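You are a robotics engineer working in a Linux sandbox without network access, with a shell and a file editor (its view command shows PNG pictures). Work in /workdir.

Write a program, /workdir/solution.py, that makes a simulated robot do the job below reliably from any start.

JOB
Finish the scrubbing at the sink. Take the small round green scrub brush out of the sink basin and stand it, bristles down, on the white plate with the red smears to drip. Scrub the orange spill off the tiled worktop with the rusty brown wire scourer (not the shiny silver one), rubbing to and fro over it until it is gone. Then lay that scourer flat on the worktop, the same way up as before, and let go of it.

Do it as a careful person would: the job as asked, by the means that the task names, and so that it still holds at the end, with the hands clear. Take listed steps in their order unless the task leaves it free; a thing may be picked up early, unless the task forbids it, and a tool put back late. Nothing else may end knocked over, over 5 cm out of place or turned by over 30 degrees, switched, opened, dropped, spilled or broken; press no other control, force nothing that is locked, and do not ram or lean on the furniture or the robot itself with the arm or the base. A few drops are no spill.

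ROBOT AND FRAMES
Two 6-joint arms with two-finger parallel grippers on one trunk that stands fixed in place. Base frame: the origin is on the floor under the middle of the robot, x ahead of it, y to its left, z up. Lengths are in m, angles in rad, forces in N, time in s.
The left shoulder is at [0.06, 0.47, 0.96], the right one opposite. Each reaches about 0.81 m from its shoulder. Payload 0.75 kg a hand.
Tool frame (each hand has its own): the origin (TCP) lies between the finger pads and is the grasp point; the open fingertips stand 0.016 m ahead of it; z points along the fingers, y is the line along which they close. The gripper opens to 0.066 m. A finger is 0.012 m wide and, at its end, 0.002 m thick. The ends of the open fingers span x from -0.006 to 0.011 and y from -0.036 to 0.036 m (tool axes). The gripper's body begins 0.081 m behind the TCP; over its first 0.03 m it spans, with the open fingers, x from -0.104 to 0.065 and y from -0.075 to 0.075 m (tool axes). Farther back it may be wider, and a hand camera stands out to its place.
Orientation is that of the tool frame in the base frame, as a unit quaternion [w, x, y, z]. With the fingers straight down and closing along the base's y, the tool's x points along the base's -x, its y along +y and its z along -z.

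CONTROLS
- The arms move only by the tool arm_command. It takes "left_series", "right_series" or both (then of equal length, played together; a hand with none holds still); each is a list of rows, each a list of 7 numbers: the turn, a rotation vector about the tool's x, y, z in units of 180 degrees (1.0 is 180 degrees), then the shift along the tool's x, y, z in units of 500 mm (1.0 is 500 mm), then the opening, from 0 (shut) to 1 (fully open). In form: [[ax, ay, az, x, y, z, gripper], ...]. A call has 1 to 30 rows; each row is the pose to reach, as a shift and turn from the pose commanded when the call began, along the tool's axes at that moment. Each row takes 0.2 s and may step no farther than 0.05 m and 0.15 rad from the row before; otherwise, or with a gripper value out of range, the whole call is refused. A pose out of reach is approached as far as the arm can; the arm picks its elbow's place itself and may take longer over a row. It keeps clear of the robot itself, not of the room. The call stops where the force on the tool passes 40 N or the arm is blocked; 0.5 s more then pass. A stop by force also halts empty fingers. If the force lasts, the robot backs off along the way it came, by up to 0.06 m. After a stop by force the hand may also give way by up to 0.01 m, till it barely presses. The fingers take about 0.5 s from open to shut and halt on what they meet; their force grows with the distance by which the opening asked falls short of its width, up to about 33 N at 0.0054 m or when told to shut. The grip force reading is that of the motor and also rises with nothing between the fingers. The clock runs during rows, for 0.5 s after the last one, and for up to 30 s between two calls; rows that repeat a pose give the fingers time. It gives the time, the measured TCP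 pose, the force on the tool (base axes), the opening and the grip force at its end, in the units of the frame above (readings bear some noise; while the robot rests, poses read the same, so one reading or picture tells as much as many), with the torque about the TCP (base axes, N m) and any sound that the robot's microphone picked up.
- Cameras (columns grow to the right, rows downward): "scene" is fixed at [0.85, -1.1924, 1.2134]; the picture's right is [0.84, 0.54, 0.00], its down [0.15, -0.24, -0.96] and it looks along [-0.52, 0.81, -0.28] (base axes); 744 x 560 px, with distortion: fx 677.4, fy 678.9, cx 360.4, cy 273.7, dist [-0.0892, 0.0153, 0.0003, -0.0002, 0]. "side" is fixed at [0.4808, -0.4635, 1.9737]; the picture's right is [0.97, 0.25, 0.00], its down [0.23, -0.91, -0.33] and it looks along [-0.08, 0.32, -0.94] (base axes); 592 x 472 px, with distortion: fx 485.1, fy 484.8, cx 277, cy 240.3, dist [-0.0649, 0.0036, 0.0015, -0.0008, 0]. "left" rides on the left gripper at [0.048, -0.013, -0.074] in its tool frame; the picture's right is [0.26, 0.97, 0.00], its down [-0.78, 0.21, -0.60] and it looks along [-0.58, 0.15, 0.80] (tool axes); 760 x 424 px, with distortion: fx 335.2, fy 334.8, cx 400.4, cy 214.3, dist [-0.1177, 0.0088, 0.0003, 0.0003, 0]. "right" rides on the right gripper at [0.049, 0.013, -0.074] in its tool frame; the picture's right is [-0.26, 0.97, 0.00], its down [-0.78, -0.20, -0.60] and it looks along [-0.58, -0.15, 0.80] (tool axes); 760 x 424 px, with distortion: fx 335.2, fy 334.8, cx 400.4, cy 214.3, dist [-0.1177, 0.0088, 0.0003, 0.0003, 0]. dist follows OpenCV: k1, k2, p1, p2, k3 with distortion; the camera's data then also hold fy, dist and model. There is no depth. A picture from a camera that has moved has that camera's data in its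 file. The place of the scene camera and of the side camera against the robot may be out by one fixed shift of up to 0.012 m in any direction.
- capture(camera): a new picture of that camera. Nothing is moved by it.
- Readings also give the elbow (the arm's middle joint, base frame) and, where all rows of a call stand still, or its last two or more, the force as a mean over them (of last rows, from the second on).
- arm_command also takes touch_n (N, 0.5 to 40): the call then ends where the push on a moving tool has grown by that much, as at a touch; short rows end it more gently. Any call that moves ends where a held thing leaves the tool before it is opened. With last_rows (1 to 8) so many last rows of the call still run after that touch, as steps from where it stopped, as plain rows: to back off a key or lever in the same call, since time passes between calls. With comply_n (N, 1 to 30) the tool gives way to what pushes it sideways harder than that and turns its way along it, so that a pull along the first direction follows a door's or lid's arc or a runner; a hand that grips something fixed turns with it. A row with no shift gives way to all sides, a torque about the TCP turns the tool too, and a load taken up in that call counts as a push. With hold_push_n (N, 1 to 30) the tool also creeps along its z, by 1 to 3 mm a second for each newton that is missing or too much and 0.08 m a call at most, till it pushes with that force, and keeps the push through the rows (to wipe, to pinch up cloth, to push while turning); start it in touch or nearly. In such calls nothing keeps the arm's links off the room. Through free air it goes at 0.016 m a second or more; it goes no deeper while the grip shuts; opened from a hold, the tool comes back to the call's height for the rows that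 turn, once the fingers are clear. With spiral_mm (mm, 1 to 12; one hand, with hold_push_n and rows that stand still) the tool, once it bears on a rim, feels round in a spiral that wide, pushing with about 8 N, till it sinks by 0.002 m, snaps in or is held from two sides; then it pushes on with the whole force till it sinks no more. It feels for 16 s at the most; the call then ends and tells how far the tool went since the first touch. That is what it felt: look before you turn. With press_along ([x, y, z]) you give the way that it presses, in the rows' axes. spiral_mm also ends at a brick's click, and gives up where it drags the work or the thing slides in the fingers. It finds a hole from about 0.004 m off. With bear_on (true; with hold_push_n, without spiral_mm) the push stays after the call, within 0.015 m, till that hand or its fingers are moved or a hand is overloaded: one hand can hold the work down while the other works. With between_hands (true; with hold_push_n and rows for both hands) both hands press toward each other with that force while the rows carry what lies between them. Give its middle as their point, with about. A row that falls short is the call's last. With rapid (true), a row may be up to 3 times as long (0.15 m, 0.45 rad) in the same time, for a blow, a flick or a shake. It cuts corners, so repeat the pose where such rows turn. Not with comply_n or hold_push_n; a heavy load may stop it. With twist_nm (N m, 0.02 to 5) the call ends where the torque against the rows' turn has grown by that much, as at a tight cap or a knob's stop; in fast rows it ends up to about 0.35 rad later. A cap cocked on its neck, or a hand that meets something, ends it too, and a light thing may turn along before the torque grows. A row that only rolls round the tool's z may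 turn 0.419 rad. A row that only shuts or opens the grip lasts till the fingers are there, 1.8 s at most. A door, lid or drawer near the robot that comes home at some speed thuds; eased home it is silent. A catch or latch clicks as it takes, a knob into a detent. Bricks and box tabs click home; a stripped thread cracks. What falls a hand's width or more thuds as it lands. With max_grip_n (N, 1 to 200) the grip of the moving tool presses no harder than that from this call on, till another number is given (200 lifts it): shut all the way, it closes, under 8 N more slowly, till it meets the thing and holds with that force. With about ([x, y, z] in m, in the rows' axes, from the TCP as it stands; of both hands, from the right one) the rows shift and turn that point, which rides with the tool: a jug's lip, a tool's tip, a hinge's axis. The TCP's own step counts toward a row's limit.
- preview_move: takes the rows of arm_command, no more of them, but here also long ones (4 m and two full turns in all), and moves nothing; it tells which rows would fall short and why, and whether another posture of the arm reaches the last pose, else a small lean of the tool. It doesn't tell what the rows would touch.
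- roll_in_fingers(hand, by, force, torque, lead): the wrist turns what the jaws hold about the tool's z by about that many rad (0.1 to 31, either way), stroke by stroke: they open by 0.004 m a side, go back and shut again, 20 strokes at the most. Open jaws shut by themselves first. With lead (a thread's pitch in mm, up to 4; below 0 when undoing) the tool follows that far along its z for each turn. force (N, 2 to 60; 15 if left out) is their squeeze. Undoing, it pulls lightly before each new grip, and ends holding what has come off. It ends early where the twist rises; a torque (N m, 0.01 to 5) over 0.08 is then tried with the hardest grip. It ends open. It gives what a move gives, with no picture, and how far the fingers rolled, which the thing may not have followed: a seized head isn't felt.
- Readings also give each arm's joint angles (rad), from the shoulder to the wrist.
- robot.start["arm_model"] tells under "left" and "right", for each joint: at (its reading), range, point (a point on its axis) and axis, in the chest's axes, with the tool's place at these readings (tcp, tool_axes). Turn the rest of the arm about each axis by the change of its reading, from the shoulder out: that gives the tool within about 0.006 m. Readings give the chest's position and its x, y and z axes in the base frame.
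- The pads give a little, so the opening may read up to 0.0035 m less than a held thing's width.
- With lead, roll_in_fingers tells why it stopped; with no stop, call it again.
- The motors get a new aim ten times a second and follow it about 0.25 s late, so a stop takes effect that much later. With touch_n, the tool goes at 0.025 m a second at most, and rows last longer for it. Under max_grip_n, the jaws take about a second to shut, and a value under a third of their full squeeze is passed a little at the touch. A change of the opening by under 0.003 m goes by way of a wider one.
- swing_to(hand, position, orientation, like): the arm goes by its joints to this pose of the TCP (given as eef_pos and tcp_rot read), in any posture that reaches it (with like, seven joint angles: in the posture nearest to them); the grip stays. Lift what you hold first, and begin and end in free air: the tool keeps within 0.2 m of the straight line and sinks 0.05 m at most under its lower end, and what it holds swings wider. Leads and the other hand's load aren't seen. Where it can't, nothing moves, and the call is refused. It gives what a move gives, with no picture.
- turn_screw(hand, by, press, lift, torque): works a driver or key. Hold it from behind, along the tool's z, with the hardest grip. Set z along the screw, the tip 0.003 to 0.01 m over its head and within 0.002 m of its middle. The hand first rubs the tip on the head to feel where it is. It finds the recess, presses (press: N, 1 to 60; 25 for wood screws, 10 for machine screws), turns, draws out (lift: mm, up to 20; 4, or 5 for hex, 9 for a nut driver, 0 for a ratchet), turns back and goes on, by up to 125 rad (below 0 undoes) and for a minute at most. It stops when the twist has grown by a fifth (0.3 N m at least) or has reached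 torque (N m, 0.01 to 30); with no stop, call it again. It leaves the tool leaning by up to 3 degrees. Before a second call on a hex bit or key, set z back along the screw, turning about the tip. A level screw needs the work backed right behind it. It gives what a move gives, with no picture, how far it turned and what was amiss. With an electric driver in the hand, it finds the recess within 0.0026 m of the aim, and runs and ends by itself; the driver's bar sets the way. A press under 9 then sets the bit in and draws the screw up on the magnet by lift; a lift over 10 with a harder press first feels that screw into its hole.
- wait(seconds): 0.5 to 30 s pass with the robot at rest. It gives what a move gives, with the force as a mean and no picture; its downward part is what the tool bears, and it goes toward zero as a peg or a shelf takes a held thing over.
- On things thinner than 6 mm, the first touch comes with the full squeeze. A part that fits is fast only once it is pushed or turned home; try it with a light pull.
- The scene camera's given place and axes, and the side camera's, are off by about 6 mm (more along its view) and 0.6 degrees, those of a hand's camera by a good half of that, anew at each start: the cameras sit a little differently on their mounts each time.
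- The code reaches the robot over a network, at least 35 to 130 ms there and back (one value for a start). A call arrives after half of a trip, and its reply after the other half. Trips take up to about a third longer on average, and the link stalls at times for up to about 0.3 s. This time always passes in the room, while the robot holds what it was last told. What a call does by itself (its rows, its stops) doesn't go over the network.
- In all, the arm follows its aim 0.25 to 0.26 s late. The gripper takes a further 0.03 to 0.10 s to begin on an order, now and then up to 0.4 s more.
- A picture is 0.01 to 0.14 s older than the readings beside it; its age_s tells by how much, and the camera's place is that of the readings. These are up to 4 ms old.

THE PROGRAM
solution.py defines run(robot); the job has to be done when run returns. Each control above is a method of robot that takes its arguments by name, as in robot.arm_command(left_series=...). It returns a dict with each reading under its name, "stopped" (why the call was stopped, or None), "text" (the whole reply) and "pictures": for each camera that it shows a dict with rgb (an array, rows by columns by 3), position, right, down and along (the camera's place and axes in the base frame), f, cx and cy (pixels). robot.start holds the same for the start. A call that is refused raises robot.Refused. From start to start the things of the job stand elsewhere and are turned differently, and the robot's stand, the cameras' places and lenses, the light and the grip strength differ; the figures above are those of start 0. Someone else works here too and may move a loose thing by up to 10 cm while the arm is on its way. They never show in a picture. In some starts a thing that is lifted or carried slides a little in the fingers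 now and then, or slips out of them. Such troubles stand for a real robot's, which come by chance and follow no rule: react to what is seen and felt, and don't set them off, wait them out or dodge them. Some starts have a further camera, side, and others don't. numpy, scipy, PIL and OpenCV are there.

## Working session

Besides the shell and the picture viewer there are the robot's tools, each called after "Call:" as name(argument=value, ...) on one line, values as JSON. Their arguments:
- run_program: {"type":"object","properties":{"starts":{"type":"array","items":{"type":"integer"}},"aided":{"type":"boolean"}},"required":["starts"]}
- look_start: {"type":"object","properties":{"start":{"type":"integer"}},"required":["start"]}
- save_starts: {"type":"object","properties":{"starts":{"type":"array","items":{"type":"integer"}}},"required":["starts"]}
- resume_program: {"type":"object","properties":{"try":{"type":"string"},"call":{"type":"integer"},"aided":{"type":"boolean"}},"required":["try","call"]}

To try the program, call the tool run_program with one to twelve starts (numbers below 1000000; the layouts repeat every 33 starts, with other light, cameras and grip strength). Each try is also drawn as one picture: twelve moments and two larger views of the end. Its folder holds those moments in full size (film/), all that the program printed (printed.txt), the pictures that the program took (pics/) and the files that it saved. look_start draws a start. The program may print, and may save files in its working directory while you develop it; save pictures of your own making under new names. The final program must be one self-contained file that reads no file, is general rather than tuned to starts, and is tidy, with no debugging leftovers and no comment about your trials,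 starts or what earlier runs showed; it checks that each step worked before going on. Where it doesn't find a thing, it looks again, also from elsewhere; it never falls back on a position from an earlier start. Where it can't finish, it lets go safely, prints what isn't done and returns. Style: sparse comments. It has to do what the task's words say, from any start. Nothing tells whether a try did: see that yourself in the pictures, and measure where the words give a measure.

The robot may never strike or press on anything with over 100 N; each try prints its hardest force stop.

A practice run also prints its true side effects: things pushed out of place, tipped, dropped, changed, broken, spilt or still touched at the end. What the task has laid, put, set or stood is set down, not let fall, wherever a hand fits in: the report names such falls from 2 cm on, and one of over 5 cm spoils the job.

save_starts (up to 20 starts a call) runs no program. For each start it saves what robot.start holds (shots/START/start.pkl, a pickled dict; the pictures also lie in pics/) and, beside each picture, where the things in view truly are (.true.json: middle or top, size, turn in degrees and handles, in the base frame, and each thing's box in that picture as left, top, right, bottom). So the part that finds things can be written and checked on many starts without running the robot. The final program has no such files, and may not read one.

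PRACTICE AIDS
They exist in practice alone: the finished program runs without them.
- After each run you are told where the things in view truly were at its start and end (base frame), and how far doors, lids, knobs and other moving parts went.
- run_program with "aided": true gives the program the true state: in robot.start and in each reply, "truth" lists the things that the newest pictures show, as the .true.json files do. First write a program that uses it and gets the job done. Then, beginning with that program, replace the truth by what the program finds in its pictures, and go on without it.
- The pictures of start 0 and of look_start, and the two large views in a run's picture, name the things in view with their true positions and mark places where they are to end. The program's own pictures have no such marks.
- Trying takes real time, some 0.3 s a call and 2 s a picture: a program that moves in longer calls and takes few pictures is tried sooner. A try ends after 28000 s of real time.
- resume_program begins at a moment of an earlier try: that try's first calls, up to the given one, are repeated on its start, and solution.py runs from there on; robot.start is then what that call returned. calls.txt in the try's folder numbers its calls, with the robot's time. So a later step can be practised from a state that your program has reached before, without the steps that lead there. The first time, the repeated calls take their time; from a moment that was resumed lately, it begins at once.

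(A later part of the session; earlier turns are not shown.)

Call:
resume_program(try="040_start124", call=116, aided=true)

```text
start 124: the program ran to its end; ended at 179 s after 32 calls; force stops 0; side effects: old scourer is still touched; picture: runs/041_start124/film.png
truly, at the start (base frame, m): palm scrub brush middle [0.675, -0.209, 0.723], turned 115.0 degrees; side plate middle [0.55, 0.17, 0.913], turned -90.0 degrees; worn rusty scourer middle [0.367, 0.304, 0.92], turned 150.0 degrees; dish brush middle [0.685, 0.325, 0.923], turned -86.0 degrees; top drawer middle [0.552, 0.37, 0.767], slid to 0.0 (shut 0.0, open 0.64); cereal bowl middle [0.6, 0.55, 0.937], turned -90.0 degrees; steel scourer middle [0.78, 0.22, 0.92], turned -90.0 degrees
truly, at the end (base frame, m): palm scrub brush middle [0.573, 0.174, 0.936], turned 146.0 degrees; side plate middle [0.573, 0.171, 0.913], turned -93.0 degrees; worn rusty scourer middle [0.335, 0.209, 0.921]; tiled worktop top [0.62, 0.82, 0.903], turned -90.0 degrees; top drawer middle [0.552, 0.37, 0.767], slid to 0.0 (shut 0.0, open 0.64); dish brush middle [0.685, 0.325, 0.923], turned -86.0 degrees; second drawer middle [0.552, 0.37, 0.614], slid to 0.0 (shut 0.0, open 0.64); cereal bowl middle [0.6, 0.55, 0.937], turned -90.0 degrees; steel scourer middle [0.78, 0.22, 0.92], turned -90.0 degrees
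truly, parts that move: top drawer slides from 0 (shut) to 640 (open) mm: 0 at the start, 0 to 0 on the way, 0 at the end; cream cleanser flip lid turns from 0 (shut) to 150 (open) degrees: -0 at the start, -0 to -0 on the way, -0 at the end; tap spout turns from 0 (shut) to 55 (open) degrees: 0 at the start, 0 to 0 on the way, 0 at the end; temperature knob turns from 0 (shut) to 80 (open) degrees: -0 at the start, -0 to -0 on the way, -0 at the end; tap lever turns from 0 (shut) to 28 (open) degrees: 0 at the start, 0 to 0 on the way, 0 at the end; soap pump slides from 0 (shut) to 13 (open) mm: -0 at the start, -0 to -0 on the way, -0 at the end; second drawer slides from 0 (shut) to 640 (open) mm: 0 at the start, 0 to 0 on the way, 0 at the end; spray bottle trigger turns from 0 (shut) to 20 (open) degrees: -0 at the start, -0 to -0 on the way, -0 at the end
start tcp 331 z924 true [5 0 4] A -2 w 66 | helper back tcp 331 z924 true [13  2  2] A 5 w 66 | helper in tcp 331 z924 true [7 3 3] A -2 w 66 | wiggle tcp 330 z926 true [5 1 4] A -5 w 66 | helper back tcp 330 z926 true [10  2  4] A 2 w 66 | helper in tcp 330 z926 true [6 2 3] A -4 w 66 | yaw tcp 329 z926 true [4 3 3] A -4 w 66 | helper back tcp 329 z926 true [8 2 4] A 1 w 66 | shut tcp 327 z926 true [8 3 3] A -2 w 26 | open tcp 327 z926 true [8 3 5] A 1 w 66 | real 119 s; failures: []
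```

```bash
cd /workdir; ls; ls src dev; wc -l src/*.py; cat src/70_scrubjob.py
```

```text
__pycache__
dev
old
pics
runs
shots
solution.py
src
start0
dev:
build.sh
common.py
core.py
crop.py
dbg.py
e1.py
e10.py
e11.py
e12.py
e2.py
e3.py
e4.py
e5.py
e6.py
e7.py
e8.py
e9.py
ed.py
ej.py
fin.py
flake.py
fm_left.png
fm_right.png
grips.py
helpers.py
last.py
lb.sh
lg.sh
lib0.py
lo.sh
lq.sh
lr.sh
ls.sh
m1.jpg
m2.jpg
mont.py
mosaic.py
o1.py
o2.py
o3.py
om.py
p.py
pn.py
r1.py
reach.py
ref.png
res.py
setup.py
shape.py
t.py
t2h.py
tab.py
tarm.py
tb.py
tb2.py
tbrush.py
tips.py
tlag.py
tnear.py
tplan.py
trel.py
tres.py
tri.py
truecam.py
tsc0.py
tsc1.py
tsp.py
tsq.py
tsq2.py
twhite.py
v.py
ws.py

src:
00_head.py
10_view.py
15_blobs.py
20_arm.py
30_brush.py
31_white.py
32_scourer.py
33_spill.py
40_plan.py
50_kitchen.py
60_brushjob.py
70_scrubjob.py
90_run.py
  109 src/00_head.py
   82 src/10_view.py
   52 src/15_blobs.py
  300 src/20_arm.py
   60 src/30_brush.py
   73 src/31_white.py
   70 src/32_scourer.py
   54 src/33_spill.py
  145 src/40_plan.py
  111 src/50_kitchen.py
  134 src/60_brushjob.py
  293 src/70_scrubjob.py
   17 src/90_run.py
 1500 total
class ScrubJob:
    """The scourer is wider than the open jaws, so they slide on and off it sideways while the other hand stops it."""

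    def __init__(self, kitchen):
        self.kitchen = kitchen
        self.arm, self.helper = kitchen.worker, kitchen.helper
        self.lag, self.seat = 0.005, 0.0
        self.meeting = self.mismatch = None
        self.plate_goal = kitchen.spill.first_plate
        # The height at which each TCP reads when its fingertips touch the worktop.
        self.levels = {self.arm: WORKTOP_Z + FINGERTIP, self.helper: WORKTOP_Z + FINGERTIP}

    def seek(self, expected):
        kitchen = self.kitchen
        around = kitchen.sink.corner + np.array([[0.04, 0.33], [-0.02, 0.15], [0.1, 0.5], [0.25, 0.35]])
        for place in [*expected, *around]:
            view = kitchen.look_at(kitchen.nearer(place), at_height(place, SCOURER_Z), 0.3)
            scourer = find_scourer(view, place, 0.22, least=0.7)
            if scourer is not None and apart(scourer, kitchen.plate) > PLATE_RADIUS:
                return scourer
        raise Failed('the rusty scourer was not found')

    def watch(self, arm, guess, reach):
        view = arm.look()
        view.position -= UP * (self.levels[arm] - FINGERTIP - WORKTOP_Z)
        scourer = find_scourer(view, guess, reach)
        if scourer is None:
            raise Failed('the scourer is no longer where it was')
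        return scourer

    def land(self, arm, spot, axes):
        arm.settle(at_height(spot, WORKTOP_Z + 0.06), axes, 0.005)
        arm.shift(at_height(spot, self.levels[arm] + 0.01) - arm.position, step=0.015)
        if self.kitchen.sink.margin(spot) > 0.02:
            if not arm.touch_down(WORKTOP_Z + FINGERTIP):
                raise Failed('the fingers did not get down to the worktop')
            self.levels[arm] = arm.position[2]

    def course(self, start, end, plate_gap):
        """Places along the worktop that keep off the plate and the edge."""
        line = np.linspace(start[:2], end[:2], int(apart(start, end) / 0.027) + 2)
        return self.kitchen.sink.inland(skirt(line, self.kitchen.plate, PLATE_RADIUS + plate_gap))

    def skim(self, arm, places, yaws, height, **options):
        """Along the worktop, with the fingertips that far above it."""
        spots = [at_height(place, self.levels[arm] - self.lag + height) for place in places]
        yaws = np.broadcast_to(yaws, len(spots))
        return arm.through([(spot, arm.upright(spot, yaw)) for spot, yaw in zip(spots, yaws)], **options)

    def back_off(self, arm, way):
        arm.through([(arm.aim + way + rise * UP, arm.aim_axes) for rise in (0.003, 0.07)], 0.015)

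    def push_plate(self, goal):
        kitchen = self.kitchen
        arm, yaw, back = plan_push([self.arm], kitchen.plate, goal, PLATE_RADIUS, [], blind=True)
        behind = (PLATE_RADIUS + 0.002) * back - attitude(yaw) @ TIP
        spot = at_height(kitchen.plate + behind[:2], WORKTOP_Z + 0.07) + 0.025 * back
        arm.travel(spot, arm.upright(spot, yaw), kitchen.room, ROAM_Z)
        self.land(arm, spot, arm.upright(spot, yaw))
        self.skim(arm, np.array([kitchen.plate, goal]) + behind[:2], yaw, 0.004, step=0.006)
        self.back_off(arm, 0.025 * back)

    def review(self, scourer):
        """Look at the spill with the worker out of the way."""
        kitchen = self.kitchen
        kitchen.park(self.arm)
        view = kitchen.overlook()
        if scourer is not None:
            view.hidden |= view.behind([scourer], [SCOURER_RADIUS + 0.015])
        kitchen.spill.review(view, kitchen.plate)

    def bare_spill(self, scourer):
        """Where the spill runs under the plate, ease that off it, no farther than needed from its first place."""
        kitchen, spill = self.kitchen, self.kitchen.spill
        places = spill.first_plate + np.arange(0, 0.14, 0.002)[:, None] * unit(spill.first_plate - spill.middle)
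        for _ in range(10):
            if spill.gap(kitchen.plate) > PLATE_GAP / 2:
                return
            self.plate_goal = next((place for place in places if spill.gap(place) > PLATE_GAP), places[-1])
            self.push_plate(self.plate_goal)
            self.review(scourer)
        raise Failed('the plate could not be moved off the spill')

    def peek(self, arm, guess, yaw, reach):
        above = at_height(guess + 0.01 * level(yaw), WORKTOP_Z + 0.08)
        arm.travel(above, arm.upright(above, yaw), self.kitchen.room, CARRY_Z)
        return self.watch(arm, guess, reach)

    def herd(self, arm, scourer, place, yaw, back):
        """Push the scourer to the place with narrowed fingers, so that opening them frees it."""
        self.kitchen.make_way(arm)
        seen = self.peek(arm, scourer, yaw, 0.04)
        if apart(seen, scourer) > 0.03:
            raise Failed('the scourer has been moved')
        spot = seen + 0.045 * back
        self.land(arm, spot, arm.upright(spot, yaw))
        self.skim(arm, [spot], yaw, GRIP_LEVEL)
        arm.jaws(HERDING)
        goal = place if apart(scourer, place) > 0.025 else seen - 0.005 * back
        self.skim(arm, self.course(seen, goal, 0.055) + HERDING_LEAD * back[:2], yaw, GRIP_LEVEL, step=0.015)
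        arm.jaws(OPEN)

    def fetch(self, scourer):
        """Bring it, before the worker's open fingers, to where both hands reach it. Returns the worker's yaw."""
        kitchen, arm = self.kitchen, self.arm
        for _ in range(4):
            place, yaw = plan_meeting(arm, self.helper, kitchen.sink, kitchen.plate, scourer)
            in_line = unit(scourer - place) @ level(yaw) > 0.85
            within_reach = arm.reaches(scourer + 0.04 * level(yaw) + 0.04 * UP, attitude(yaw))
            if apart(scourer, place) < 0.025 or (in_line and within_reach):
                self.herd(arm, scourer, place, yaw, level(yaw))
                return yaw
            pusher, yaw, back = plan_push((arm, self.helper), scourer, place, HERDING_LEAD, [kitchen.plate])
            self.herd(pusher, scourer, place, yaw, back)
            self.back_off(pusher, 0.01 * back)
            scourer = self.peek(pusher, place, yaw, 0.06)
        raise Failed('the scourer would not be pushed within reach')

    def ahead(self, yaw):
        """How far the scourer's middle lies before the worker's pads."""
        pads = self.arm.position + self.arm.axes @ PAD
        offset = (pads - self.watch(self.arm, pads, 0.06)) @ turn(UP * yaw)
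        if abs(offset[1]) > 0.015:
            raise Failed('the scourer has got away sideways')
        return offset[0]

    def lower_tips(self, place, height):
        """Bring the helper's fingertips down on the place from above."""
        helper, axes = self.helper, self.helper.aim_axes
        position = at_height(place, WORKTOP_Z + height) - axes @ TIP
        helper.move(position + 0.025 * UP, then=PINNING)
        helper.settle(position + 0.02 * UP, axes, 0.005)
        for _ in range(3):
            if helper.position[2] > position[2] + 0.002:
                helper.shift((position - helper.position) * UP, step=0.01)

    def set_stop(self, yaw):
        """Hold the helper's fingertips just beyond the scourer, aimed by its own camera."""
        helper, axes, back = self.helper, attitude(yaw, STOP_TILT), level(yaw)
        guess = at_height(self.arm.position + self.arm.axes @ PAD - self.ahead(yaw) * back, SCOURER_Z)
        helper.travel(guess - (STOP_GAP + 0.03) * back + 0.035 * UP - axes @ TIP, axes, self.kitchen.room, ROAM_Z)
        scourer = sight_scourer(helper.look(), guess)
        if scourer is None:
            raise Failed('the helping hand does not see the scourer')
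        self.meeting, self.mismatch = (self.arm.position, yaw), scourer - guess
        self.lower_tips(scourer - STOP_GAP * back, 0.016)

    def hover(self):
        """Bring the worker's fingertips to the height at which they grip."""
        for _ in range(6):
            rise = self.levels[self.arm] + GRIP_LEVEL - self.arm.position[2]
            if abs(rise) < 0.0017:
                return
            self.arm.shift(0.8 * rise * UP)

    def advance(self, yaw, depth):
        """Drive the open fingers along the stopped scourer, that far past its middle. Returns where this is then."""
        arm, start = self.arm, self.arm.aim
        for _ in range(14):
            if (ahead := self.ahead(yaw)) < -depth:
                break
            if apart(arm.aim, start) > 0.1:
                raise Failed('the scourer was not stopped')
            if ahead > 0.017:
                self.hover()
            hindered = arm.shift(-np.clip(0.8 * ahead + 0.002, 0.004, 0.018) * level(yaw), step=0.005)
            if hindered:
                arm.move(arm.aim, attitude(yaw, -ASIDE_TILT / 2))
                self.hover()
        return ahead

    def slide(self, yaw):
        """Seat the scourer between the open fingers; it springs back some way as they draw it off the stop."""
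        arm, helper, axes = self.arm, self.helper, self.arm.aim_axes
        for depth in (0.0045, 0.009, 0.014):
            ahead = self.advance(yaw, depth)
            self.meeting = arm.position, yaw
            self.mismatch = helper.position + helper.axes @ TIP + (DENTED_RADIUS + ahead) * level(yaw) - arm.position
            arm.move(arm.aim + 0.03 * level(yaw), axes, step=0.01)
            self.seat = self.ahead(yaw)
            if self.seat < 0.006:
                return
        raise Failed('the scourer did not stay between the fingers')

    def grip(self, scourer):
        yaw = self.fetch(scourer)
        self.hover()
        self.set_stop(yaw)
        try:
            self.slide(yaw)
        finally:
            self.helper.shift(0.04 * UP - 0.05 * level(yaw), step=0.015, then=OPEN)
        self.hover()
        self.arm.jaws(SHUT, max_grip_n=SCOURER_SQUEEZE)
        self.check_hold()

    def check_hold(self):
        if self.arm.width < 0.012:
            raise Failed('the scourer is not in the fingers')

    def take_to(self, place, yaw):
        arm = self.arm
        first_yaw = arm.bearing(arm.aim) + arm.swivel(arm.aim, arm.aim_axes)
        course = self.course(arm.aim, place, 0.025)
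        self.skim(arm, course[1:], np.linspace(first_yaw, yaw, len(course))[1:], 0.004)

    def rub(self, gap):
        kitchen, arm, spill = self.kitchen, self.arm, self.kitchen.spill
        plates = [kitchen.plate, self.plate_goal]
        for lane in plan_lanes(arm, spill, kitchen.sink, plates, gap, 0.01 + self.seat):
            yaw = arm.bearing(lane[0])
            if apart(arm.aim, arm.shoulder) > apart(lane[0], arm.shoulder) - 0.005:
                self.take_to(lane[0] - 0.01 * heading(yaw), yaw)
            self.take_to(lane[0], yaw)
            self.check_hold()
            strokes = np.concatenate([lane[1:], lane[::-1]] * 2)
            self.skim(arm, strokes, arm.bearing(strokes.T), 0.0015)
            self.check_hold()
            self.lag += np.clip(arm.position[2] - self.levels[arm] - 0.003, -0.001, 0.004)

    def inspect(self, view):
        """How much of the spill the helper still sees, with the worker now on this side of it and now on that."""
        kitchen, spill = self.kitchen, self.kitchen.spill
        unseen = spill.dirty
        for _ in range(2):
            if unseen.any():
                aside = plan_aside(self.arm, view, spill.points[unseen], kitchen.sink, kitchen.plate)
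                self.take_to(aside, self.arm.bearing(aside))
                self.check_hold()
                unseen = unseen & ~spill.review(kitchen.look_out()[0], kitchen.plate)
        return (spill.dirty & ~unseen).sum()

    def scrub(self):
        """Rub what is left, each time nearer the plate, unless this grip does little."""
        spill, (view, _) = self.kitchen.spill, self.kitchen.look_out()
        for gap in (0.034, 0.029, 0.024, 0.024):
            if (before := spill.dirty.sum()) == 0:
                return
            self.rub(gap)
            if not 0 < self.inspect(view) < max(0.7 * before, 0.1 * spill.ever_dirty.sum()):
                return

    def lay(self):
        """Where it was gripped, the helper holds it down while the opened fingers draw off it."""
        arm, helper = self.arm, self.helper
        place, yaw = self.meeting
        self.take_to(place, yaw)
        arm.wedged = True
        arm.jaws(OPEN)
        aside, axes, low = attitude(yaw, -ASIDE_TILT), attitude(yaw, STOP_TILT), arm.aim
        for height in (0.026, 0.022, 0.018):
            arm.move(low, aside)
            top = at_height(arm.position + self.mismatch + (0.006 - self.seat) * level(yaw), WORKTOP_Z + 0.07)
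            helper.travel(top - 0.05 * level(yaw) - axes @ TIP, axes, self.kitchen.room, ROAM_Z)
            helper.jaws(PINNING)
            self.lower_tips(top, height)
            arm.shift(-0.08 * aside[:, 2], step=0.012)
            arm.shift(-0.03 * aside[:, 2])
            helper.shift(0.05 * UP - 0.02 * level(yaw), step=0.012)
            helper.shift(0.03 * UP - 0.06 * level(yaw), then=OPEN)
            arm.wedged = find_scourer(arm.look(), arm.position, 0.025, arm.position[2]) is not None
            if not arm.wedged:
                return
        arm.move(low)
        raise Failed('the scourer sticks in the fingers')

    def let_go(self):
        """Returns where the fingers left the worktop."""
        arm = self.arm
        if arm.width > 0.004:
            self.lay()
            return self.meeting[0]
        arm.shift(0.06 * UP, step=0.015)
        arm.jaws(OPEN)
        return arm.position

    def do(self):
        self.review(None)
        self.bare_spill(None)
        scourer = self.seek([])
        for _ in range(5):
            self.meeting = None
            try:
                self.grip(scourer)
                self.scrub()
            except Failed as trouble:
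                print(f'Trying again: {trouble}.')
            scourer = self.seek([scourer if self.meeting is None else self.let_go()])
            self.review(scourer)
            if self.kitchen.spill.gone:
                return
            self.bare_spill(scourer)
        raise Failed('some of the spill is left')
```

```bash
cd /workdir; cat src/00_head.py src/20_arm.py src/40_plan.py src/50_kitchen.py src/90_run.py
```

```text
"""Stand the scrub brush on the plate, scrub the spill away and lay the scourer down."""
import itertools

import cv2
import numpy as np
from scipy.optimize import least_squares
from scipy.spatial import KDTree
from scipy.spatial.transform import Rotation

UP = np.array([0.0, 0.0, 1.0])
FINGERS_DOWN = np.diag([-1.0, 1.0, -1.0])

# The robot.
UPPER_ARM, FOREARM, HAND = 0.306, 0.3, 0.2
WRIST_REACH = 0.59
SHOULDER_DRAG = 0.026
FULL_OPENING = 0.066
OPEN, HERDING, PINNING, SHUT = 1.0, 0.75, 0.33, 0.0
FINGERTIP = 0.016
PAD = np.array([0.003, 0.0, 0.0])
TIP = np.array([0.004, 0.0, FINGERTIP])
EYE = np.array([0.0485, -0.013, -0.074])
TIP_CORNERS = np.array([[0.009, -0.0338, FINGERTIP], [0.009, 0.0338, FINGERTIP]])
HAND_SPHERES = np.array(
    [[x, y, -0.096, 0.016] for x in (-0.02, 0.02) for y in (-0.06, 0.0, 0.06)]
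    + [[0.0, -0.045, -0.06, 0.022], [0.0, 0.045, -0.06, 0.022], [0.05, 0.0, -0.08, 0.018],
       [-0.082, 0.0, -0.112, 0.03], [0.0, 0.0, -0.14, 0.03], [0.0, 0.0, -0.2, 0.028]])

CARRY_Z = 0.985
ROAM_Z = 1.02
STOP_TILT, ASIDE_TILT = 0.95, 0.45
STOP_GAP = 0.055
HERDING_LEAD = 0.036
GRIP_LEVEL = 0.0055
PLATE_GAP = 0.024
SCOURER_SQUEEZE, FULL_SQUEEZE = 20, 200
EDGE_MARGIN = 0.028

# The furniture's sizes; those of the sink count from its near left corner.
WORKTOP_Z = 0.903
RIM_Z = 0.915
BASIN_Z = 0.696
BASIN_MIDDLE = np.array([0.24, -0.33])
BASIN_HALF = np.array([0.193, 0.28])
SPOUT = np.array([0.268, -0.335, 1.155])
LEDGE = np.array([0.034, -0.038])
FRONT_EDGE = -0.14
FRONT_STEP = np.array([-0.05, 0.095])

# The things' sizes; outlines are (height, radius).
BRUSH_HALF = np.array([0.0325, 0.029])
BRUSH_GRIP_HEIGHT = 0.028
BRUSH_CAP = [(0.031, 0.985), (0.034, 0.98), (0.038, 0.95), (0.042, 0.895), (0.049, 0.765), (0.0525, 0.62), (0.054, 0.2)]
BRUSH_BAND = [(0.02, 1.0), (0.0308, 1.0)]
PLATE_RADIUS = 0.0993
PLATE_HEIGHT = 0.02
WELL_Z = WORKTOP_Z + 0.005
SCOURER_RADIUS, DENTED_RADIUS = 0.037, 0.031
SCOURER_Z = WORKTOP_Z + 0.0175
SPECK = 0.006 ** 2


class Failed(Exception):
    """A step could not be done."""


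def turn(vector):
    return Rotation.from_rotvec(vector).as_matrix()


def turn_of(matrix):
    return Rotation.from_matrix(matrix).as_rotvec()


def attitude(yaw, tilt=0.0, lean=0.0):
    """Tool axes: fingers down, tilted forward about the closing line, which itself slopes by lean."""
    angles = np.stack(np.broadcast_arrays(yaw, lean, np.negative(tilt)), -1)
    return Rotation.from_euler('ZXY', angles.reshape(-1, 3)).as_matrix().reshape(angles.shape + (3,)) @ FINGERS_DOWN


def at_height(point, z):
    return np.array([point[0], point[1], z])


def unit(vector):
    return vector / np.maximum(np.linalg.norm(vector, axis=-1, keepdims=True), 1e-9)


def heading(angle):
    return np.stack([np.cos(angle), np.sin(angle)], -1)


def level(angle):
    return np.stack([np.cos(angle), np.sin(angle), np.zeros_like(angle)], -1)


def apart(a, b):
    return np.linalg.norm(np.asarray(a)[..., :2] - np.asarray(b)[..., :2], axis=-1)


def box_distance(points, middle, half, radius):
    """Signed distance from a rounded rectangle, negative inside."""
    beyond = np.abs(points[..., :2] - middle) - half + radius
    return np.linalg.norm(np.maximum(beyond, 0), axis=-1) + np.minimum(beyond.max(-1), 0) - radius


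def lathe(outline, count=48):
    ring = heading(np.linspace(0, 2 * np.pi, count, endpoint=False))
    return np.concatenate([np.c_[ring * radius, np.full(count, z)] for z, radius in outline])
def find_tip_corners(view, position, axes):
    """Pixels of the open fingertips' corners, or None where they don't stand out."""
    bright = cv2.GaussianBlur(view.rgb.max(-1).astype(np.float32), (0, 0), 0.7)
    corners, half, zoom = [], 36, 3
    for corner in TIP_CORNERS:
        u, v = view.project(position + axes @ (corner - [0.005, 0, 0])).astype(int) - half
        patch = cv2.resize(bright[v:v + 2 * half, u:u + 2 * half], None, fx=zoom, fy=zoom,
                           interpolation=cv2.INTER_CUBIC)
        dark, light = np.percentile(patch, [3, 70])
        fingers = blobs(patch < dark + 0.4 * (light - dark), 100)
        if light < 1.6 * dark + 15 or not fingers:
            return None
        pixels = (cv2.convexHull(outline_of(fingers[0]))[:, 0] + 0.5) / zoom - 0.5 + [u, v]
        rays = view.rays(pixels) @ axes
        eye = (view.position - position) @ axes
        points = eye + rays * (FINGERTIP - eye[2]) / rays[:, 2:]
        pixel = pixels[np.argmax(points[:, 0] - 0.6 * np.sign(corner[1]) * points[:, 1])]
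        if np.abs(pixel - [u + half, v + half]).max() > half - 2:
            return None
        corners.append(pixel)
    return np.array(corners)


def camera_shift(view, position, axes):
    """How far a hand's camera sits from its given place (tool axes), told by the fingertips."""
    corners = find_tip_corners(view, position, axes)
    if corners is None:
        return None
    fit = least_squares(lambda shift: np.r_[
        (view.project(position + (TIP_CORNERS - shift) @ axes.T) - corners).ravel(), shift / 0.004],
        np.zeros(3), x_scale=0.001)
    return fit.x if fit.cost < 12 else None


def finger_mask(view, position, axes, width):
    """The part of a hand camera's picture that the fingers cover."""
    mask = np.zeros(view.hidden.shape, np.uint8)
    tip = np.array([[0.009, 0.0008, 0.016], [0.009, 0.003, 0.016], [-0.001, 0.003, 0.016], [-0.001, 0.0008, 0.016]])
    root = np.array([[0.019, 0.003, -0.05], [0.027, 0.036, -0.05], [-0.02, 0.036, -0.05], [-0.02, 0.003, -0.05]])
    finger = np.concatenate([tip + (root - tip) * along for along in np.linspace(0, 1.4, 29)])
    for sign in (-1, 1):
        points = (finger + [0, width / 2, 0]) * [1, sign, 1]
        pixels = view.project(position + points @ axes.T)
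        cv2.fillConvexPoly(mask, cv2.convexHull(pixels[pixels[:, 0] > -1e3].astype(np.int32)), 1)
    return mask > 0


class Arm:
    """One arm, moved by poses in the base frame."""

    def __init__(self, robot, side):
        self.robot, self.side = robot, side
        self.reading = robot.start
        self.outward = 1 if side == 'left' else -1
        self.shoulder = np.array(robot.start['arm_model'][side]['point'][1]) + robot.start['chest position']
        self.aim, self.commanded_axes, self.lift = self.position, self.read_axes, 0.0
        self.opening, self.wedged = OPEN, False
        self.camera_shifts, self.skews = [], []
        self.calibrate(View(robot.start['pictures'][side]))

    @property
    def position(self):
        return np.array(self.reading[self.side + '_eef_pos'])

    @property
    def read_axes(self):
        return Rotation.from_quat(np.roll(self.reading[self.side + '_tcp_rot'], -1)).as_matrix()

    @property
    def axes(self):
        return turn(self.skew(self.position)) @ self.read_axes

    @property
    def aim_axes(self):
        return turn(self.skew(self.aim)) @ self.commanded_axes

    @property
    def width(self):
        return self.reading[self.side + '_grip_width']

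    def bearing(self, point):
        return np.arctan2(point[1] - self.shoulder[1], point[0] - self.shoulder[0])

    def swivel(self, position, axes):
        """The hand's yaw, counted from the arm's own plane."""
        return np.angle((axes[..., 1, 1] - 1j * axes[..., 0, 1]) / np.exp(1j * self.bearing(position)))

    def skew(self, position):
        """The hand's true turn against its readings, which stays the same in the arm's own plane."""
        roll, pitch, yaw = np.median(self.skews, axis=0) if self.skews else np.zeros(3)
        across = unit(np.cross(UP, position - self.shoulder))
        return roll * np.cross(across, UP) + pitch * across + yaw * UP

    def posture(self, position, axes):
        """Elbow, wrist and whether the pose is well within reach; also for arrays of poses."""
        fingers = unit(axes[..., 2] - np.cross(self.skew(position), axes[..., 2]))
        wrist = position - HAND * fingers
        span = wrist - self.shoulder
        length = np.linalg.norm(span, axis=-1, keepdims=True)
        across = unit(np.cross(UP, span))
        along = (length ** 2 + UPPER_ARM ** 2 - FOREARM ** 2) / (2 * length)
        rise = np.sqrt(np.maximum(UPPER_ARM ** 2 - along ** 2, 0))
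        elbow = self.shoulder + (along * span + rise * np.cross(span, across)) / length
        forearm = unit(wrist - elbow)
        bend = np.arccos(np.clip((forearm * fingers).sum(-1), -1, 1))
        hinge = unit(np.cross(forearm, fingers))
        reached = ((length[..., 0] < WRIST_REACH) & (apart(wrist, self.shoulder) > 0.14)
                   & (bend > 0.2) & (bend < 2.1)
                   & ((hinge * across).sum(-1) > -0.1) & ((hinge * axes[..., 1]).sum(-1) > -0.8))
        return elbow, wrist, reached

    def reaches(self, position, axes):
        return self.posture(position, axes)[2]

    def upright(self, position, yaw):
        """Tool axes with the fingers as nearly straight down as the reach allows."""
        hinge = np.cross(np.r_[heading(self.bearing(position)), 0], UP)
        axes = turn(hinge * np.arange(0, 0.6, 0.015)[:, None]) @ attitude(yaw)
        reached = self.reaches(position, axes)
        return axes[np.argmax(reached) if reached.any() else -1]

    def clearance(self, position, axes, distance):
        """Least gap between the hand or forearm and the room, whose distance function is given."""
        elbow, wrist, _ = self.posture(position, axes)
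        hand = position[..., None, :] + np.einsum('...ij,kj->...ki', axes, HAND_SPHERES[:, :3])
        along = np.linspace(0.05, 1, 14)
        forearm = wrist[..., None, :] + (elbow - wrist)[..., None, :] * along[:, None]
        return np.minimum((distance(hand) - HAND_SPHERES[:, 3]).min(-1),
                          (distance(forearm) - np.where(along < 0.4, 0.025, 0.017)).min(-1))

    def look(self):
        return self.calibrate(View(self.robot.capture(camera=self.side)['pictures'][self.side]))

    def calibrate(self, view):
        position, axes = self.position, self.read_axes
        wide_open = self.width > FULL_OPENING - 0.0008
        shift = camera_shift(view, position, axes) if wide_open and len(self.camera_shifts) < 7 else None
        if shift is not None:
            self.camera_shifts.append(shift)
        if self.camera_shifts:
            view.position += axes @ np.median(self.camera_shifts, axis=0)
        view.hidden |= finger_mask(view, position, axes, self.width)
        view.pivot, view.slack = position, 0.018 if len(self.skews) > 2 else 0.04
        skew = self.skew(position)
        view.correct(skew)
        rotation = view.square_up() if wide_open and position[2] > CARRY_Z else None
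        if rotation is not None:
            self.skews.append((skew + rotation) @ turn(UP * self.bearing(position)))
        view.slack = 0.018
        return view

    def cover(self, view, position, axes):
        """The part of another camera's picture that this arm and what it holds may hide."""
        elbow, wrist, _ = self.posture(position, axes)
        centres = np.r_[position + HAND_SPHERES[:, :3] @ axes.T, np.linspace(wrist, elbow, 12),
                        [position - 0.035 * axes[:, 2], position + 0.01 * axes[:, 0]]]
        return view.behind(centres, np.r_[HAND_SPHERES[:, 3] + 0.012, np.full(12, 0.03), 0.045, 0.05])

    def lifted(self, position, axes, lift):
        swing = turn(lift * unit(np.cross(position - self.shoulder, UP)))
        return self.shoulder + swing @ (position - self.shoulder), swing @ axes

    def lifts(self, poses):
        """By what angle to lead the shoulder, which drags while it rises."""
        positions, frames = map(np.array, zip((self.aim, self.aim_axes), *poses))
        elbows = self.posture(positions, frames)[0] - self.shoulder
        slopes = np.arctan2(elbows[:, 2], (elbows * level(self.bearing(positions.T))).sum(1))
        lifts = [self.lift]
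        for rise in np.diff(slopes):
            lifts.append(np.clip(lifts[-1] + 2 * rise, 0, SHOULDER_DRAG))
        return lifts[1:]

    def play(self, poses, then=None, **options):
        """One row for each pose, then maybe a new opening. Returns why it ended early, or None."""
        for first in range(0, len(poses), 30):
            lifts = self.lifts(poses[first:first + 30])
            part = [(position, turn(-self.skew(position)) @ axes) for position, axes in poses[first:first + 30]]
            origin, frame = self.lifted(self.aim, self.commanded_axes, self.lift)
            orders = [self.lifted(*pose, lift) for pose, lift in zip(part, lifts)]
            rows = [np.r_[turn_of(frame.T @ axes) / np.pi, (position - origin) @ frame / 0.5, self.opening].tolist()
                    for position, axes in orders]
            if then is not None and first + 30 >= len(poses):
                self.opening = rows[-1][-1] = then
            try:
                self.reading = self.robot.arm_command(**{self.side + '_series': rows}, **options)
            except self.robot.Refused as refusal:
                raise Failed(f'a move of the {self.side} arm was refused: {refusal}') from refusal
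            why = self.reading['stopped'] or ('out of reach' if 'out of reach' in self.reading['text'] else None)
            if why is None:
                (self.aim, self.commanded_axes), self.lift = part[-1], lifts[-1]
                continue
            if "row's line" in why:
                way = unit(orders[-1][0] - origin)
                self.aim, self.commanded_axes = origin + way * (way @ (self.position - origin)), orders[-1][1]
            else:
                self.aim, self.commanded_axes = self.position, self.read_axes
            self.lift = 0.0
            return why
        return None

    def poses(self, waypoints, step):
        """Straight lines from the aim through (position, axes) waypoints, kept within the arm's length."""
        poses, start, start_axes = [], self.aim, self.aim_axes
        for position, axes in waypoints:
            rotation = turn_of(axes @ start_axes.T)
            count = int(np.ceil(max(np.linalg.norm(position - start) / step, np.linalg.norm(rotation) / 0.11) - 1e-6))
            for share in np.linspace(0, 1, count + 1)[1:]:
                between, between_axes = start + (position - start) * share, turn(rotation * share) @ start_axes
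                span = self.posture(between, between_axes)[1] - self.shoulder
                poses.append((between - unit(span) * max(np.linalg.norm(span) - 0.6, 0), between_axes))
            start, start_axes = position, axes
        return poses or [(start, start_axes)]

    def through(self, waypoints, step=0.03, rest=0, **options):
        poses = self.poses(waypoints, step)
        return self.play(poses + poses[-1:] * rest, **options)

    def move(self, position, axes=None, **options):
        return self.through([(position, self.aim_axes if axes is None else axes)], **options)

    def shift(self, offset, **options):
        return self.move(self.aim + offset, **options)

    def jaws(self, opening, **options):
< truncated lines 334-401 >
...xpected - 0.02:
            step = np.clip(0.5 * (height - expected), 0.004, 0.02)
            why = self.shift(-step * UP, step=0.005)
            sunk = height - self.position[2]
            missed = 0.0 if sunk > 0.6 * step else missed + step - sunk
            near = self.position[2] < expected + 0.012
            if why or missed > (0.006 if near else 0.025):
                return near
        return False
class Sink:
    """The sink with its tap and the worktop round it."""

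    def __init__(self, corner):
        self.corner = np.array(corner[:2])
        self.spout = SPOUT + at_height(corner, 0)
        self.ledge = at_height(self.corner + LEDGE, RIM_Z)

    def inside(self, points):
        """How far inside the basin's walls."""
        taper = 0.015 * np.clip((RIM_Z - points[..., 2]) / (RIM_Z - BASIN_Z), 0, 1)
        return -box_distance(points, self.corner + BASIN_MIDDLE, BASIN_HALF, 0.06) - taper

    def margin(self, places):
        """How far places on the worktop lie from its front edge and from a strip along the sink."""
        x, y = np.moveaxis(places[..., :2] - self.corner, -1, 0)
        step = np.hypot(np.maximum(x - FRONT_STEP[0], 0), np.maximum(y - FRONT_STEP[1], 0))
        return np.minimum(np.minimum(x - FRONT_EDGE, y - 0.025), step)

    def inland(self, places):
        """The places, moved in from the worktop's edge where needed."""
        trials = places[:, None] + np.arange(0, 0.1, 0.002)[:, None]
        return trials[np.arange(len(places)), np.argmax(self.margin(trials) > EDGE_MARGIN - 0.006, axis=1)]

    def distance(self, points):
        inside, above = self.inside(points), points[..., 2] - RIM_Z
        walls = np.hypot(np.maximum(inside, 0), np.maximum(above, 0)) + np.minimum(np.maximum(inside, above), 0)
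        arch = np.clip(points, self.spout, self.spout + [0.22, 0, 0.2])
        stem = np.clip(points, self.spout + [0.21, -0.12, -0.25], self.spout + [0.22, 0, 0])
        tap = np.minimum(np.linalg.norm(points - arch, axis=-1), np.linalg.norm(points - stem, axis=-1)) - 0.03
        return np.minimum(np.minimum(walls, tap), points[..., 2] - BASIN_Z)


def rightings(brush, axes):
    """The tool's axes, turned so as to stand the brush up; one that is upside down is first laid on its side."""
    if brush.axis[2] < -0.7:
        return [turn(sign * 1.45 * axes[:, 1]) @ axes for sign in (1, -1)]
    if brush.upright:
        return [axes]
    hinge = unit(np.cross(brush.axis, UP))
    return [turn(hinge * (np.arccos(brush.axis[2]) - short)) @ axes for short in (0.1, 0.3, 0.5)]


def plan_brush_grip(arm, sink, brush, goal):
    """The best (cost, tool axes at the brush, tool axes at the goal) to take the brush there."""
    swivel, tilt, lean = (np.radians(values.ravel()) for values in np.meshgrid(
        np.arange(-135, 136, 5), np.arange(-45, 56, 5), np.arange(-15, 16, 5)))
    axes = attitude(arm.bearing(brush.middle) + swivel, tilt, lean)
    stations = [brush.middle - back * axes[..., 2] for back in (0.0, 0.06)]
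    gap = np.min([arm.clearance(station, axes, sink.distance) for station in stations], axis=0)
    reached = np.all([arm.reaches(station, axes) for station in stations], axis=0)
    closing = axes[..., 1] @ (turn(UP * brush.yaw) if brush.upright else brush.axes)
    width = 2 * np.linalg.norm(unit(closing[:, :2]) * BRUSH_HALF, axis=1)
    cost = ((width - 2 * BRUSH_HALF[1]) / 0.001 + (np.hypot(lean, closing[:, 2]) / 0.18) ** 2 + (swivel / 1.6) ** 2
            + (np.maximum(0.035 - gap, 0) / 0.011) ** 2 + ((tilt - 0.3) / 0.55) ** 2)
    picks = np.flatnonzero(reached & (gap > -0.002) & (np.abs(closing[:, 2]) < (0.27 if brush.upright else 0.06)))
    grip, turns = goal + UP * BRUSH_GRIP_HEIGHT, turn(UP * np.radians(np.arange(0, 360, 5))[:, None])
    for pick in picks[np.argsort(cost[picks])]:
        for ends in (turns @ righted for righted in rightings(brush, axes[pick])):
            ends = ends[arm.reaches(grip, ends) & arm.reaches(grip + 0.03 * UP, ends)
                        & (arm.clearance(grip, ends, sink.distance) > (0.02 if goal[2] < WORKTOP_Z else 0.0))]
            if len(ends):
                return cost[pick], axes[pick], ends[np.argmin(np.abs(arm.swivel(grip, ends)))]
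    return np.inf, None, None


def plan_meeting(holder, helper, sink, plate, near):
    """A place for the scourer that both hands reach from opposite sides, and the heading from helper to holder."""
    places = grid(plate - [0.15, 0], 0.3, 0.01, SCOURER_Z).reshape(-1, 3)
    places = places[(sink.margin(places) > 0.05) & (apart(places, plate) > PLATE_RADIUS + 0.055), None]
    swivels = np.arange(-0.6, 0.61, 0.1)
    yaws = helper.bearing(places.T).T + swivels
    stop, aside, back = attitude(yaws, STOP_TILT), attitude(yaws, -ASIDE_TILT), level(yaws)
    tips, gripped = places - STOP_GAP * back, places - 0.03 * back
    reached = (holder.reaches(places + 0.045 * back + 0.04 * UP, attitude(yaws))
               & holder.reaches(gripped, attitude(yaws)) & holder.reaches(gripped - 0.06 * aside[..., 2], aside)
               & helper.reaches(tips - stop @ TIP, stop) & helper.reaches(gripped - stop @ TIP, stop))
    stretch = np.linalg.norm(helper.posture(gripped - stop @ TIP, stop)[1] - helper.shoulder, axis=-1)
    margin = np.minimum(sink.margin(places), sink.margin(gripped))
    gap = np.minimum(apart(places + 0.03 * back, plate), apart(places - 0.04 * back, plate)) - PLATE_RADIUS
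    cost = (apart(places, near) / 0.05 + ((swivels + 0.15 * holder.outward) / 0.5) ** 2
            + (np.maximum(0.08 - margin, 0) / 0.01) ** 2 + (np.maximum(stretch - 0.55, 0) / 0.02) ** 2
            + (np.maximum(0.075 - gap, 0) / 0.01) ** 2)
    best = np.unravel_index(np.argmin(np.where(reached, cost, np.inf)), cost.shape)
    if not reached[best]:
        raise Failed('there is no place for the scourer that both hands reach')
    return places[best[0], 0], yaws[best]


def plan_push(arms, start, goal, standoff, keep_off, blind=False):
    """The arm, its yaw and the way back from the thing, to push it along with the open fingers."""
    course = np.arctan2(*(start - goal)[1::-1])
    options = []
    for arm, aside, flip in itertools.product(arms, np.arange(-0.7, 0.71, 0.1), (0, np.pi)):
        back, yaw = level(course + aside), course + aside + flip
        ends = [at_height(end, WORKTOP_Z + 0.04) + standoff * back for end in (start, goal)]
        attitudes = [arm.upright(end, yaw) for end in ends]
        if all(arm.reaches(end, axes) for end, axes in zip(ends, attitudes)):
            slope = max(np.hypot(*axes[:2, 2]) for axes in attitudes)
            crowding = sum(max(PLATE_RADIUS + 0.06 - apart(end, place), 0) for end in ends for place in keep_off)
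            awkward = abs(arm.swivel(ends[0], attitudes[0])) / 10 if blind else flip
            options.append(((aside / 0.5) ** 2 + awkward + (slope / 0.15) ** 2 + crowding / 0.005, arm, yaw, back))
    if not options:
        raise Failed('neither hand can get behind the thing')
    return min(options, key=lambda option: option[0])[1:]


def skirt(places, centre, radius):
    """The places, moved out of the circle where needed."""
    return centre + unit(places - centre) * np.maximum(apart(places, centre), radius)[..., None]


def plan_lanes(arm, spill, sink, plates, gap, lead):
    """The TCP's lanes, lead beyond the scourer's: level arcs round the shoulder, then along the plate and the edge."""
    def scourer(places):
        return places - lead * unit(places - arm.shoulder[:2])

    def allowed(places):
        gaps = np.min([apart(scourer(places), plate) for plate in plates], axis=0) - PLATE_RADIUS
        return (sink.margin(places) > EDGE_MARGIN) & (gaps > gap)

    radii, bearing = apart(spill.cells, arm.shoulder) + lead, arm.bearing(spill.middle)
    half = max(np.ptp(radii) / 2, 0.018)
    radii = (radii.min() + radii.max()) / 2 + np.linspace(-half, half, int(half / 0.011) + 2)
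    spokes = heading(bearing + np.linspace(0.4, -0.4, 200) * np.sign(bearing - arm.bearing(plates[0])))
    places, cells = spill.points[..., :2], KDTree(spill.cells)
    borders = cv2.findContours(allowed(places).astype(np.uint8), cv2.RETR_LIST, cv2.CHAIN_APPROX_NONE)[0]
    lines = [arm.shoulder[:2] + radius * spokes for radius in radii]
    for line in lines + [places[border[:, 0, 1], border[:, 0, 0]] for border in borders]:
        line = line[allowed(line) & (cells.query(scourer(line))[0] < 0.028)]
        for lane in np.split(line, 1 + np.flatnonzero(apart(line[1:], line[:-1]) > 0.01)):
            if len(lane) > 8:
                yield lane[np.linspace(0, len(lane) - 1, len(lane) // 12 + 2).astype(int)]


def plan_aside(arm, view, points, sink, plate):
    """A safe place on the worktop where the arm hides the fewest of the points from the other hand's view."""
    def cost(place):
        cover = arm.cover(view, place, attitude(arm.bearing(place)))
        return view.sample(morph(cover, cv2.MORPH_DILATE, 6), points[None]).mean() + 0.1 * apart(place, arm.position)

    places = grid(plate - [0.25, 0], 0.15, 0.015, SCOURER_Z).reshape(-1, 3)
    return min(places[(sink.margin(places) > 0.038) & (apart(places, plate) > PLATE_RADIUS + 0.045)
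                      & (apart(places, view.pivot) > 0.16) & arm.reaches(places, attitude(arm.bearing(places.T)))],
               key=cost, default=arm.position)
class Kitchen:
    """The two arms, and where they have found the sink, the plate and the spill."""

    def __init__(self, robot):
        self.robot = robot
        self.left, self.right = Arm(robot, 'left'), Arm(robot, 'right')
        self.worker = self.helper = None
        self.sink = self.plate = self.spill = self.lookout = None
        # What to add to places seen from the helper's lookout to get them as the worker sees them.
        self.mismatch = np.zeros(3)

    def room(self, points):
        if self.sink is None:
            return np.minimum(points[..., 2] - RIM_Z, np.maximum(0.58 - points[..., 0], 1.12 - points[..., 2]))
        return self.sink.distance(points)

    def fixed_views(self):
        for camera in ('side', 'scene'):
            if camera in self.robot.start['pictures']:
                yield View(self.robot.capture(camera=camera)['pictures'][camera])

    def other(self, arm):
        return self.right if arm is self.left else self.left

    def nearer(self, place):
        return min((self.left, self.right), key=lambda arm: apart(arm.shoulder, place))

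    def park(self, arm):
        if arm.wedged:
            raise Failed('the open fingers would carry the scourer off')
        place = at_height(arm.shoulder + [0.25, 0, 0], 1.08)
        if np.linalg.norm(arm.position - place) > 0.03:
            arm.travel(place, attitude(0), self.room, ROAM_Z)

    def make_way(self, arm):
        other = self.other(arm)
        if other.outward * (other.shoulder[1] - other.position[1]) > 0.05:
            self.park(other)

    def look_at(self, arm, point, distance, lowest=ROAM_Z):
        pose = arm.viewpoint(point, distance, self.room, lowest, 0.47)
        self.make_way(arm)
        arm.travel(*pose, self.room, lowest)
        return arm.look()

    def seek_white(self, arm, edge, guesses, distance, name):
        for guess in guesses:
            for _ in range(3):
                view = self.look_at(arm, at_height(guess, RIM_Z), distance)
                place, share = edge.locate(view, guess)
                if share > 0.45 and apart(place, guess) < 0.05:
                    return place, view
                if share < 0.2:
                    break
                guess = place
        raise Failed(f'the {name} was not found')

    def find_plate(self):
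        guesses = self.plate + np.array([[0, 0], [-0.08, 0.05], [0, -0.08]])
        self.plate, view = self.seek_white(self.worker, plate_edge(self.sink), guesses, 0.24, 'plate')
        return view

    def look_out(self, rise=0.0):
        """The helper's picture from its lookout, and whether it told where the plate is now."""
        position, axes = self.lookout
        self.helper.travel(position - rise * axes[:, 2], axes, self.room, ROAM_Z)
        view = self.helper.look()
        view.position, view.pivot = view.position + self.mismatch, view.pivot + self.mismatch
        view.hidden |= self.worker.cover(view, self.worker.position, self.worker.axes)
        plate, share = plate_edge(self.sink).locate(view, self.plate)
        if found := share > 0.25:
            self.plate = plate
        return view, found

    def overlook(self):
        for rise in (0.0, 0.04):
            view, found = self.look_out(rise)
            if found:
                return view
        raise Failed('the plate is not in sight')

    def survey(self):
        self.park(self.left)
        ahead = np.array([[0.42, -0.1], [0.42, -0.3], [0.42, 0.1]])
        hints = (sink_edge().locate(view, ahead[0])[0] for view in self.fixed_views())
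        corner, view = self.seek_white(self.right, sink_edge(), itertools.chain(hints, ahead), 0.3, 'sink')
        self.sink = Sink(corner)
        self.plate, _ = plate_edge(self.sink).locate(view, corner + [0.15, 0.2])
        self.worker = self.nearer(self.plate - [0, 0.02])
        self.helper = self.other(self.worker)
        self.find_spill(Spill(view, self.plate).middle)

    def find_spill(self, guess):
        def room(points):
            return np.minimum(self.room(points), np.minimum(apart(points, guess), apart(points, plate)) - 0.12)

        for distance, beside in zip((0.38, 0.42, 0.46, 0.46), ([-0.15, 0], [0, 0.15], [0.15, 0], [0, 0])):
            self.find_plate()
            self.park(self.worker)
            plate = self.plate
            between = at_height(0.65 * guess + 0.35 * plate, WORKTOP_Z)
            self.lookout = self.helper.viewpoint(between, distance, room, 1.09, 0.7)
            self.overlook()
            if apart(plate, self.plate) < 0.05:
                self.mismatch[:2] += plate - self.plate
                self.spill = Spill(self.overlook(), self.plate)
                if self.spill.found and self.spill.whole:
                    return
                guess = self.spill.middle if self.spill.found else plate + beside
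        raise Failed('the spill was not found')

def run(robot):
    kitchen = Kitchen(robot)
    undone = 'standing the brush on the plate, scrubbing the spill away'
    try:
        kitchen.survey()
        BrushJob(kitchen).do([])
        undone = 'scrubbing the spill away and laying the scourer flat'
        ScrubJob(kitchen).do()
        undone = 'leaving the brush standing on the plate'
        BrushJob(kitchen).do([at_height(kitchen.plate, WELL_Z + BRUSH_GRIP_HEIGHT)])
    except Failed as trouble:
        print(f'Not done: {undone} ({trouble}).')
    for arm in sorted((kitchen.left, kitchen.right), key=lambda arm: -arm.position[2]):
        try:
            kitchen.park(arm)
        except Failed as trouble:
            print(f'Not done: drawing the {arm.side} hand back ({trouble}).')
```

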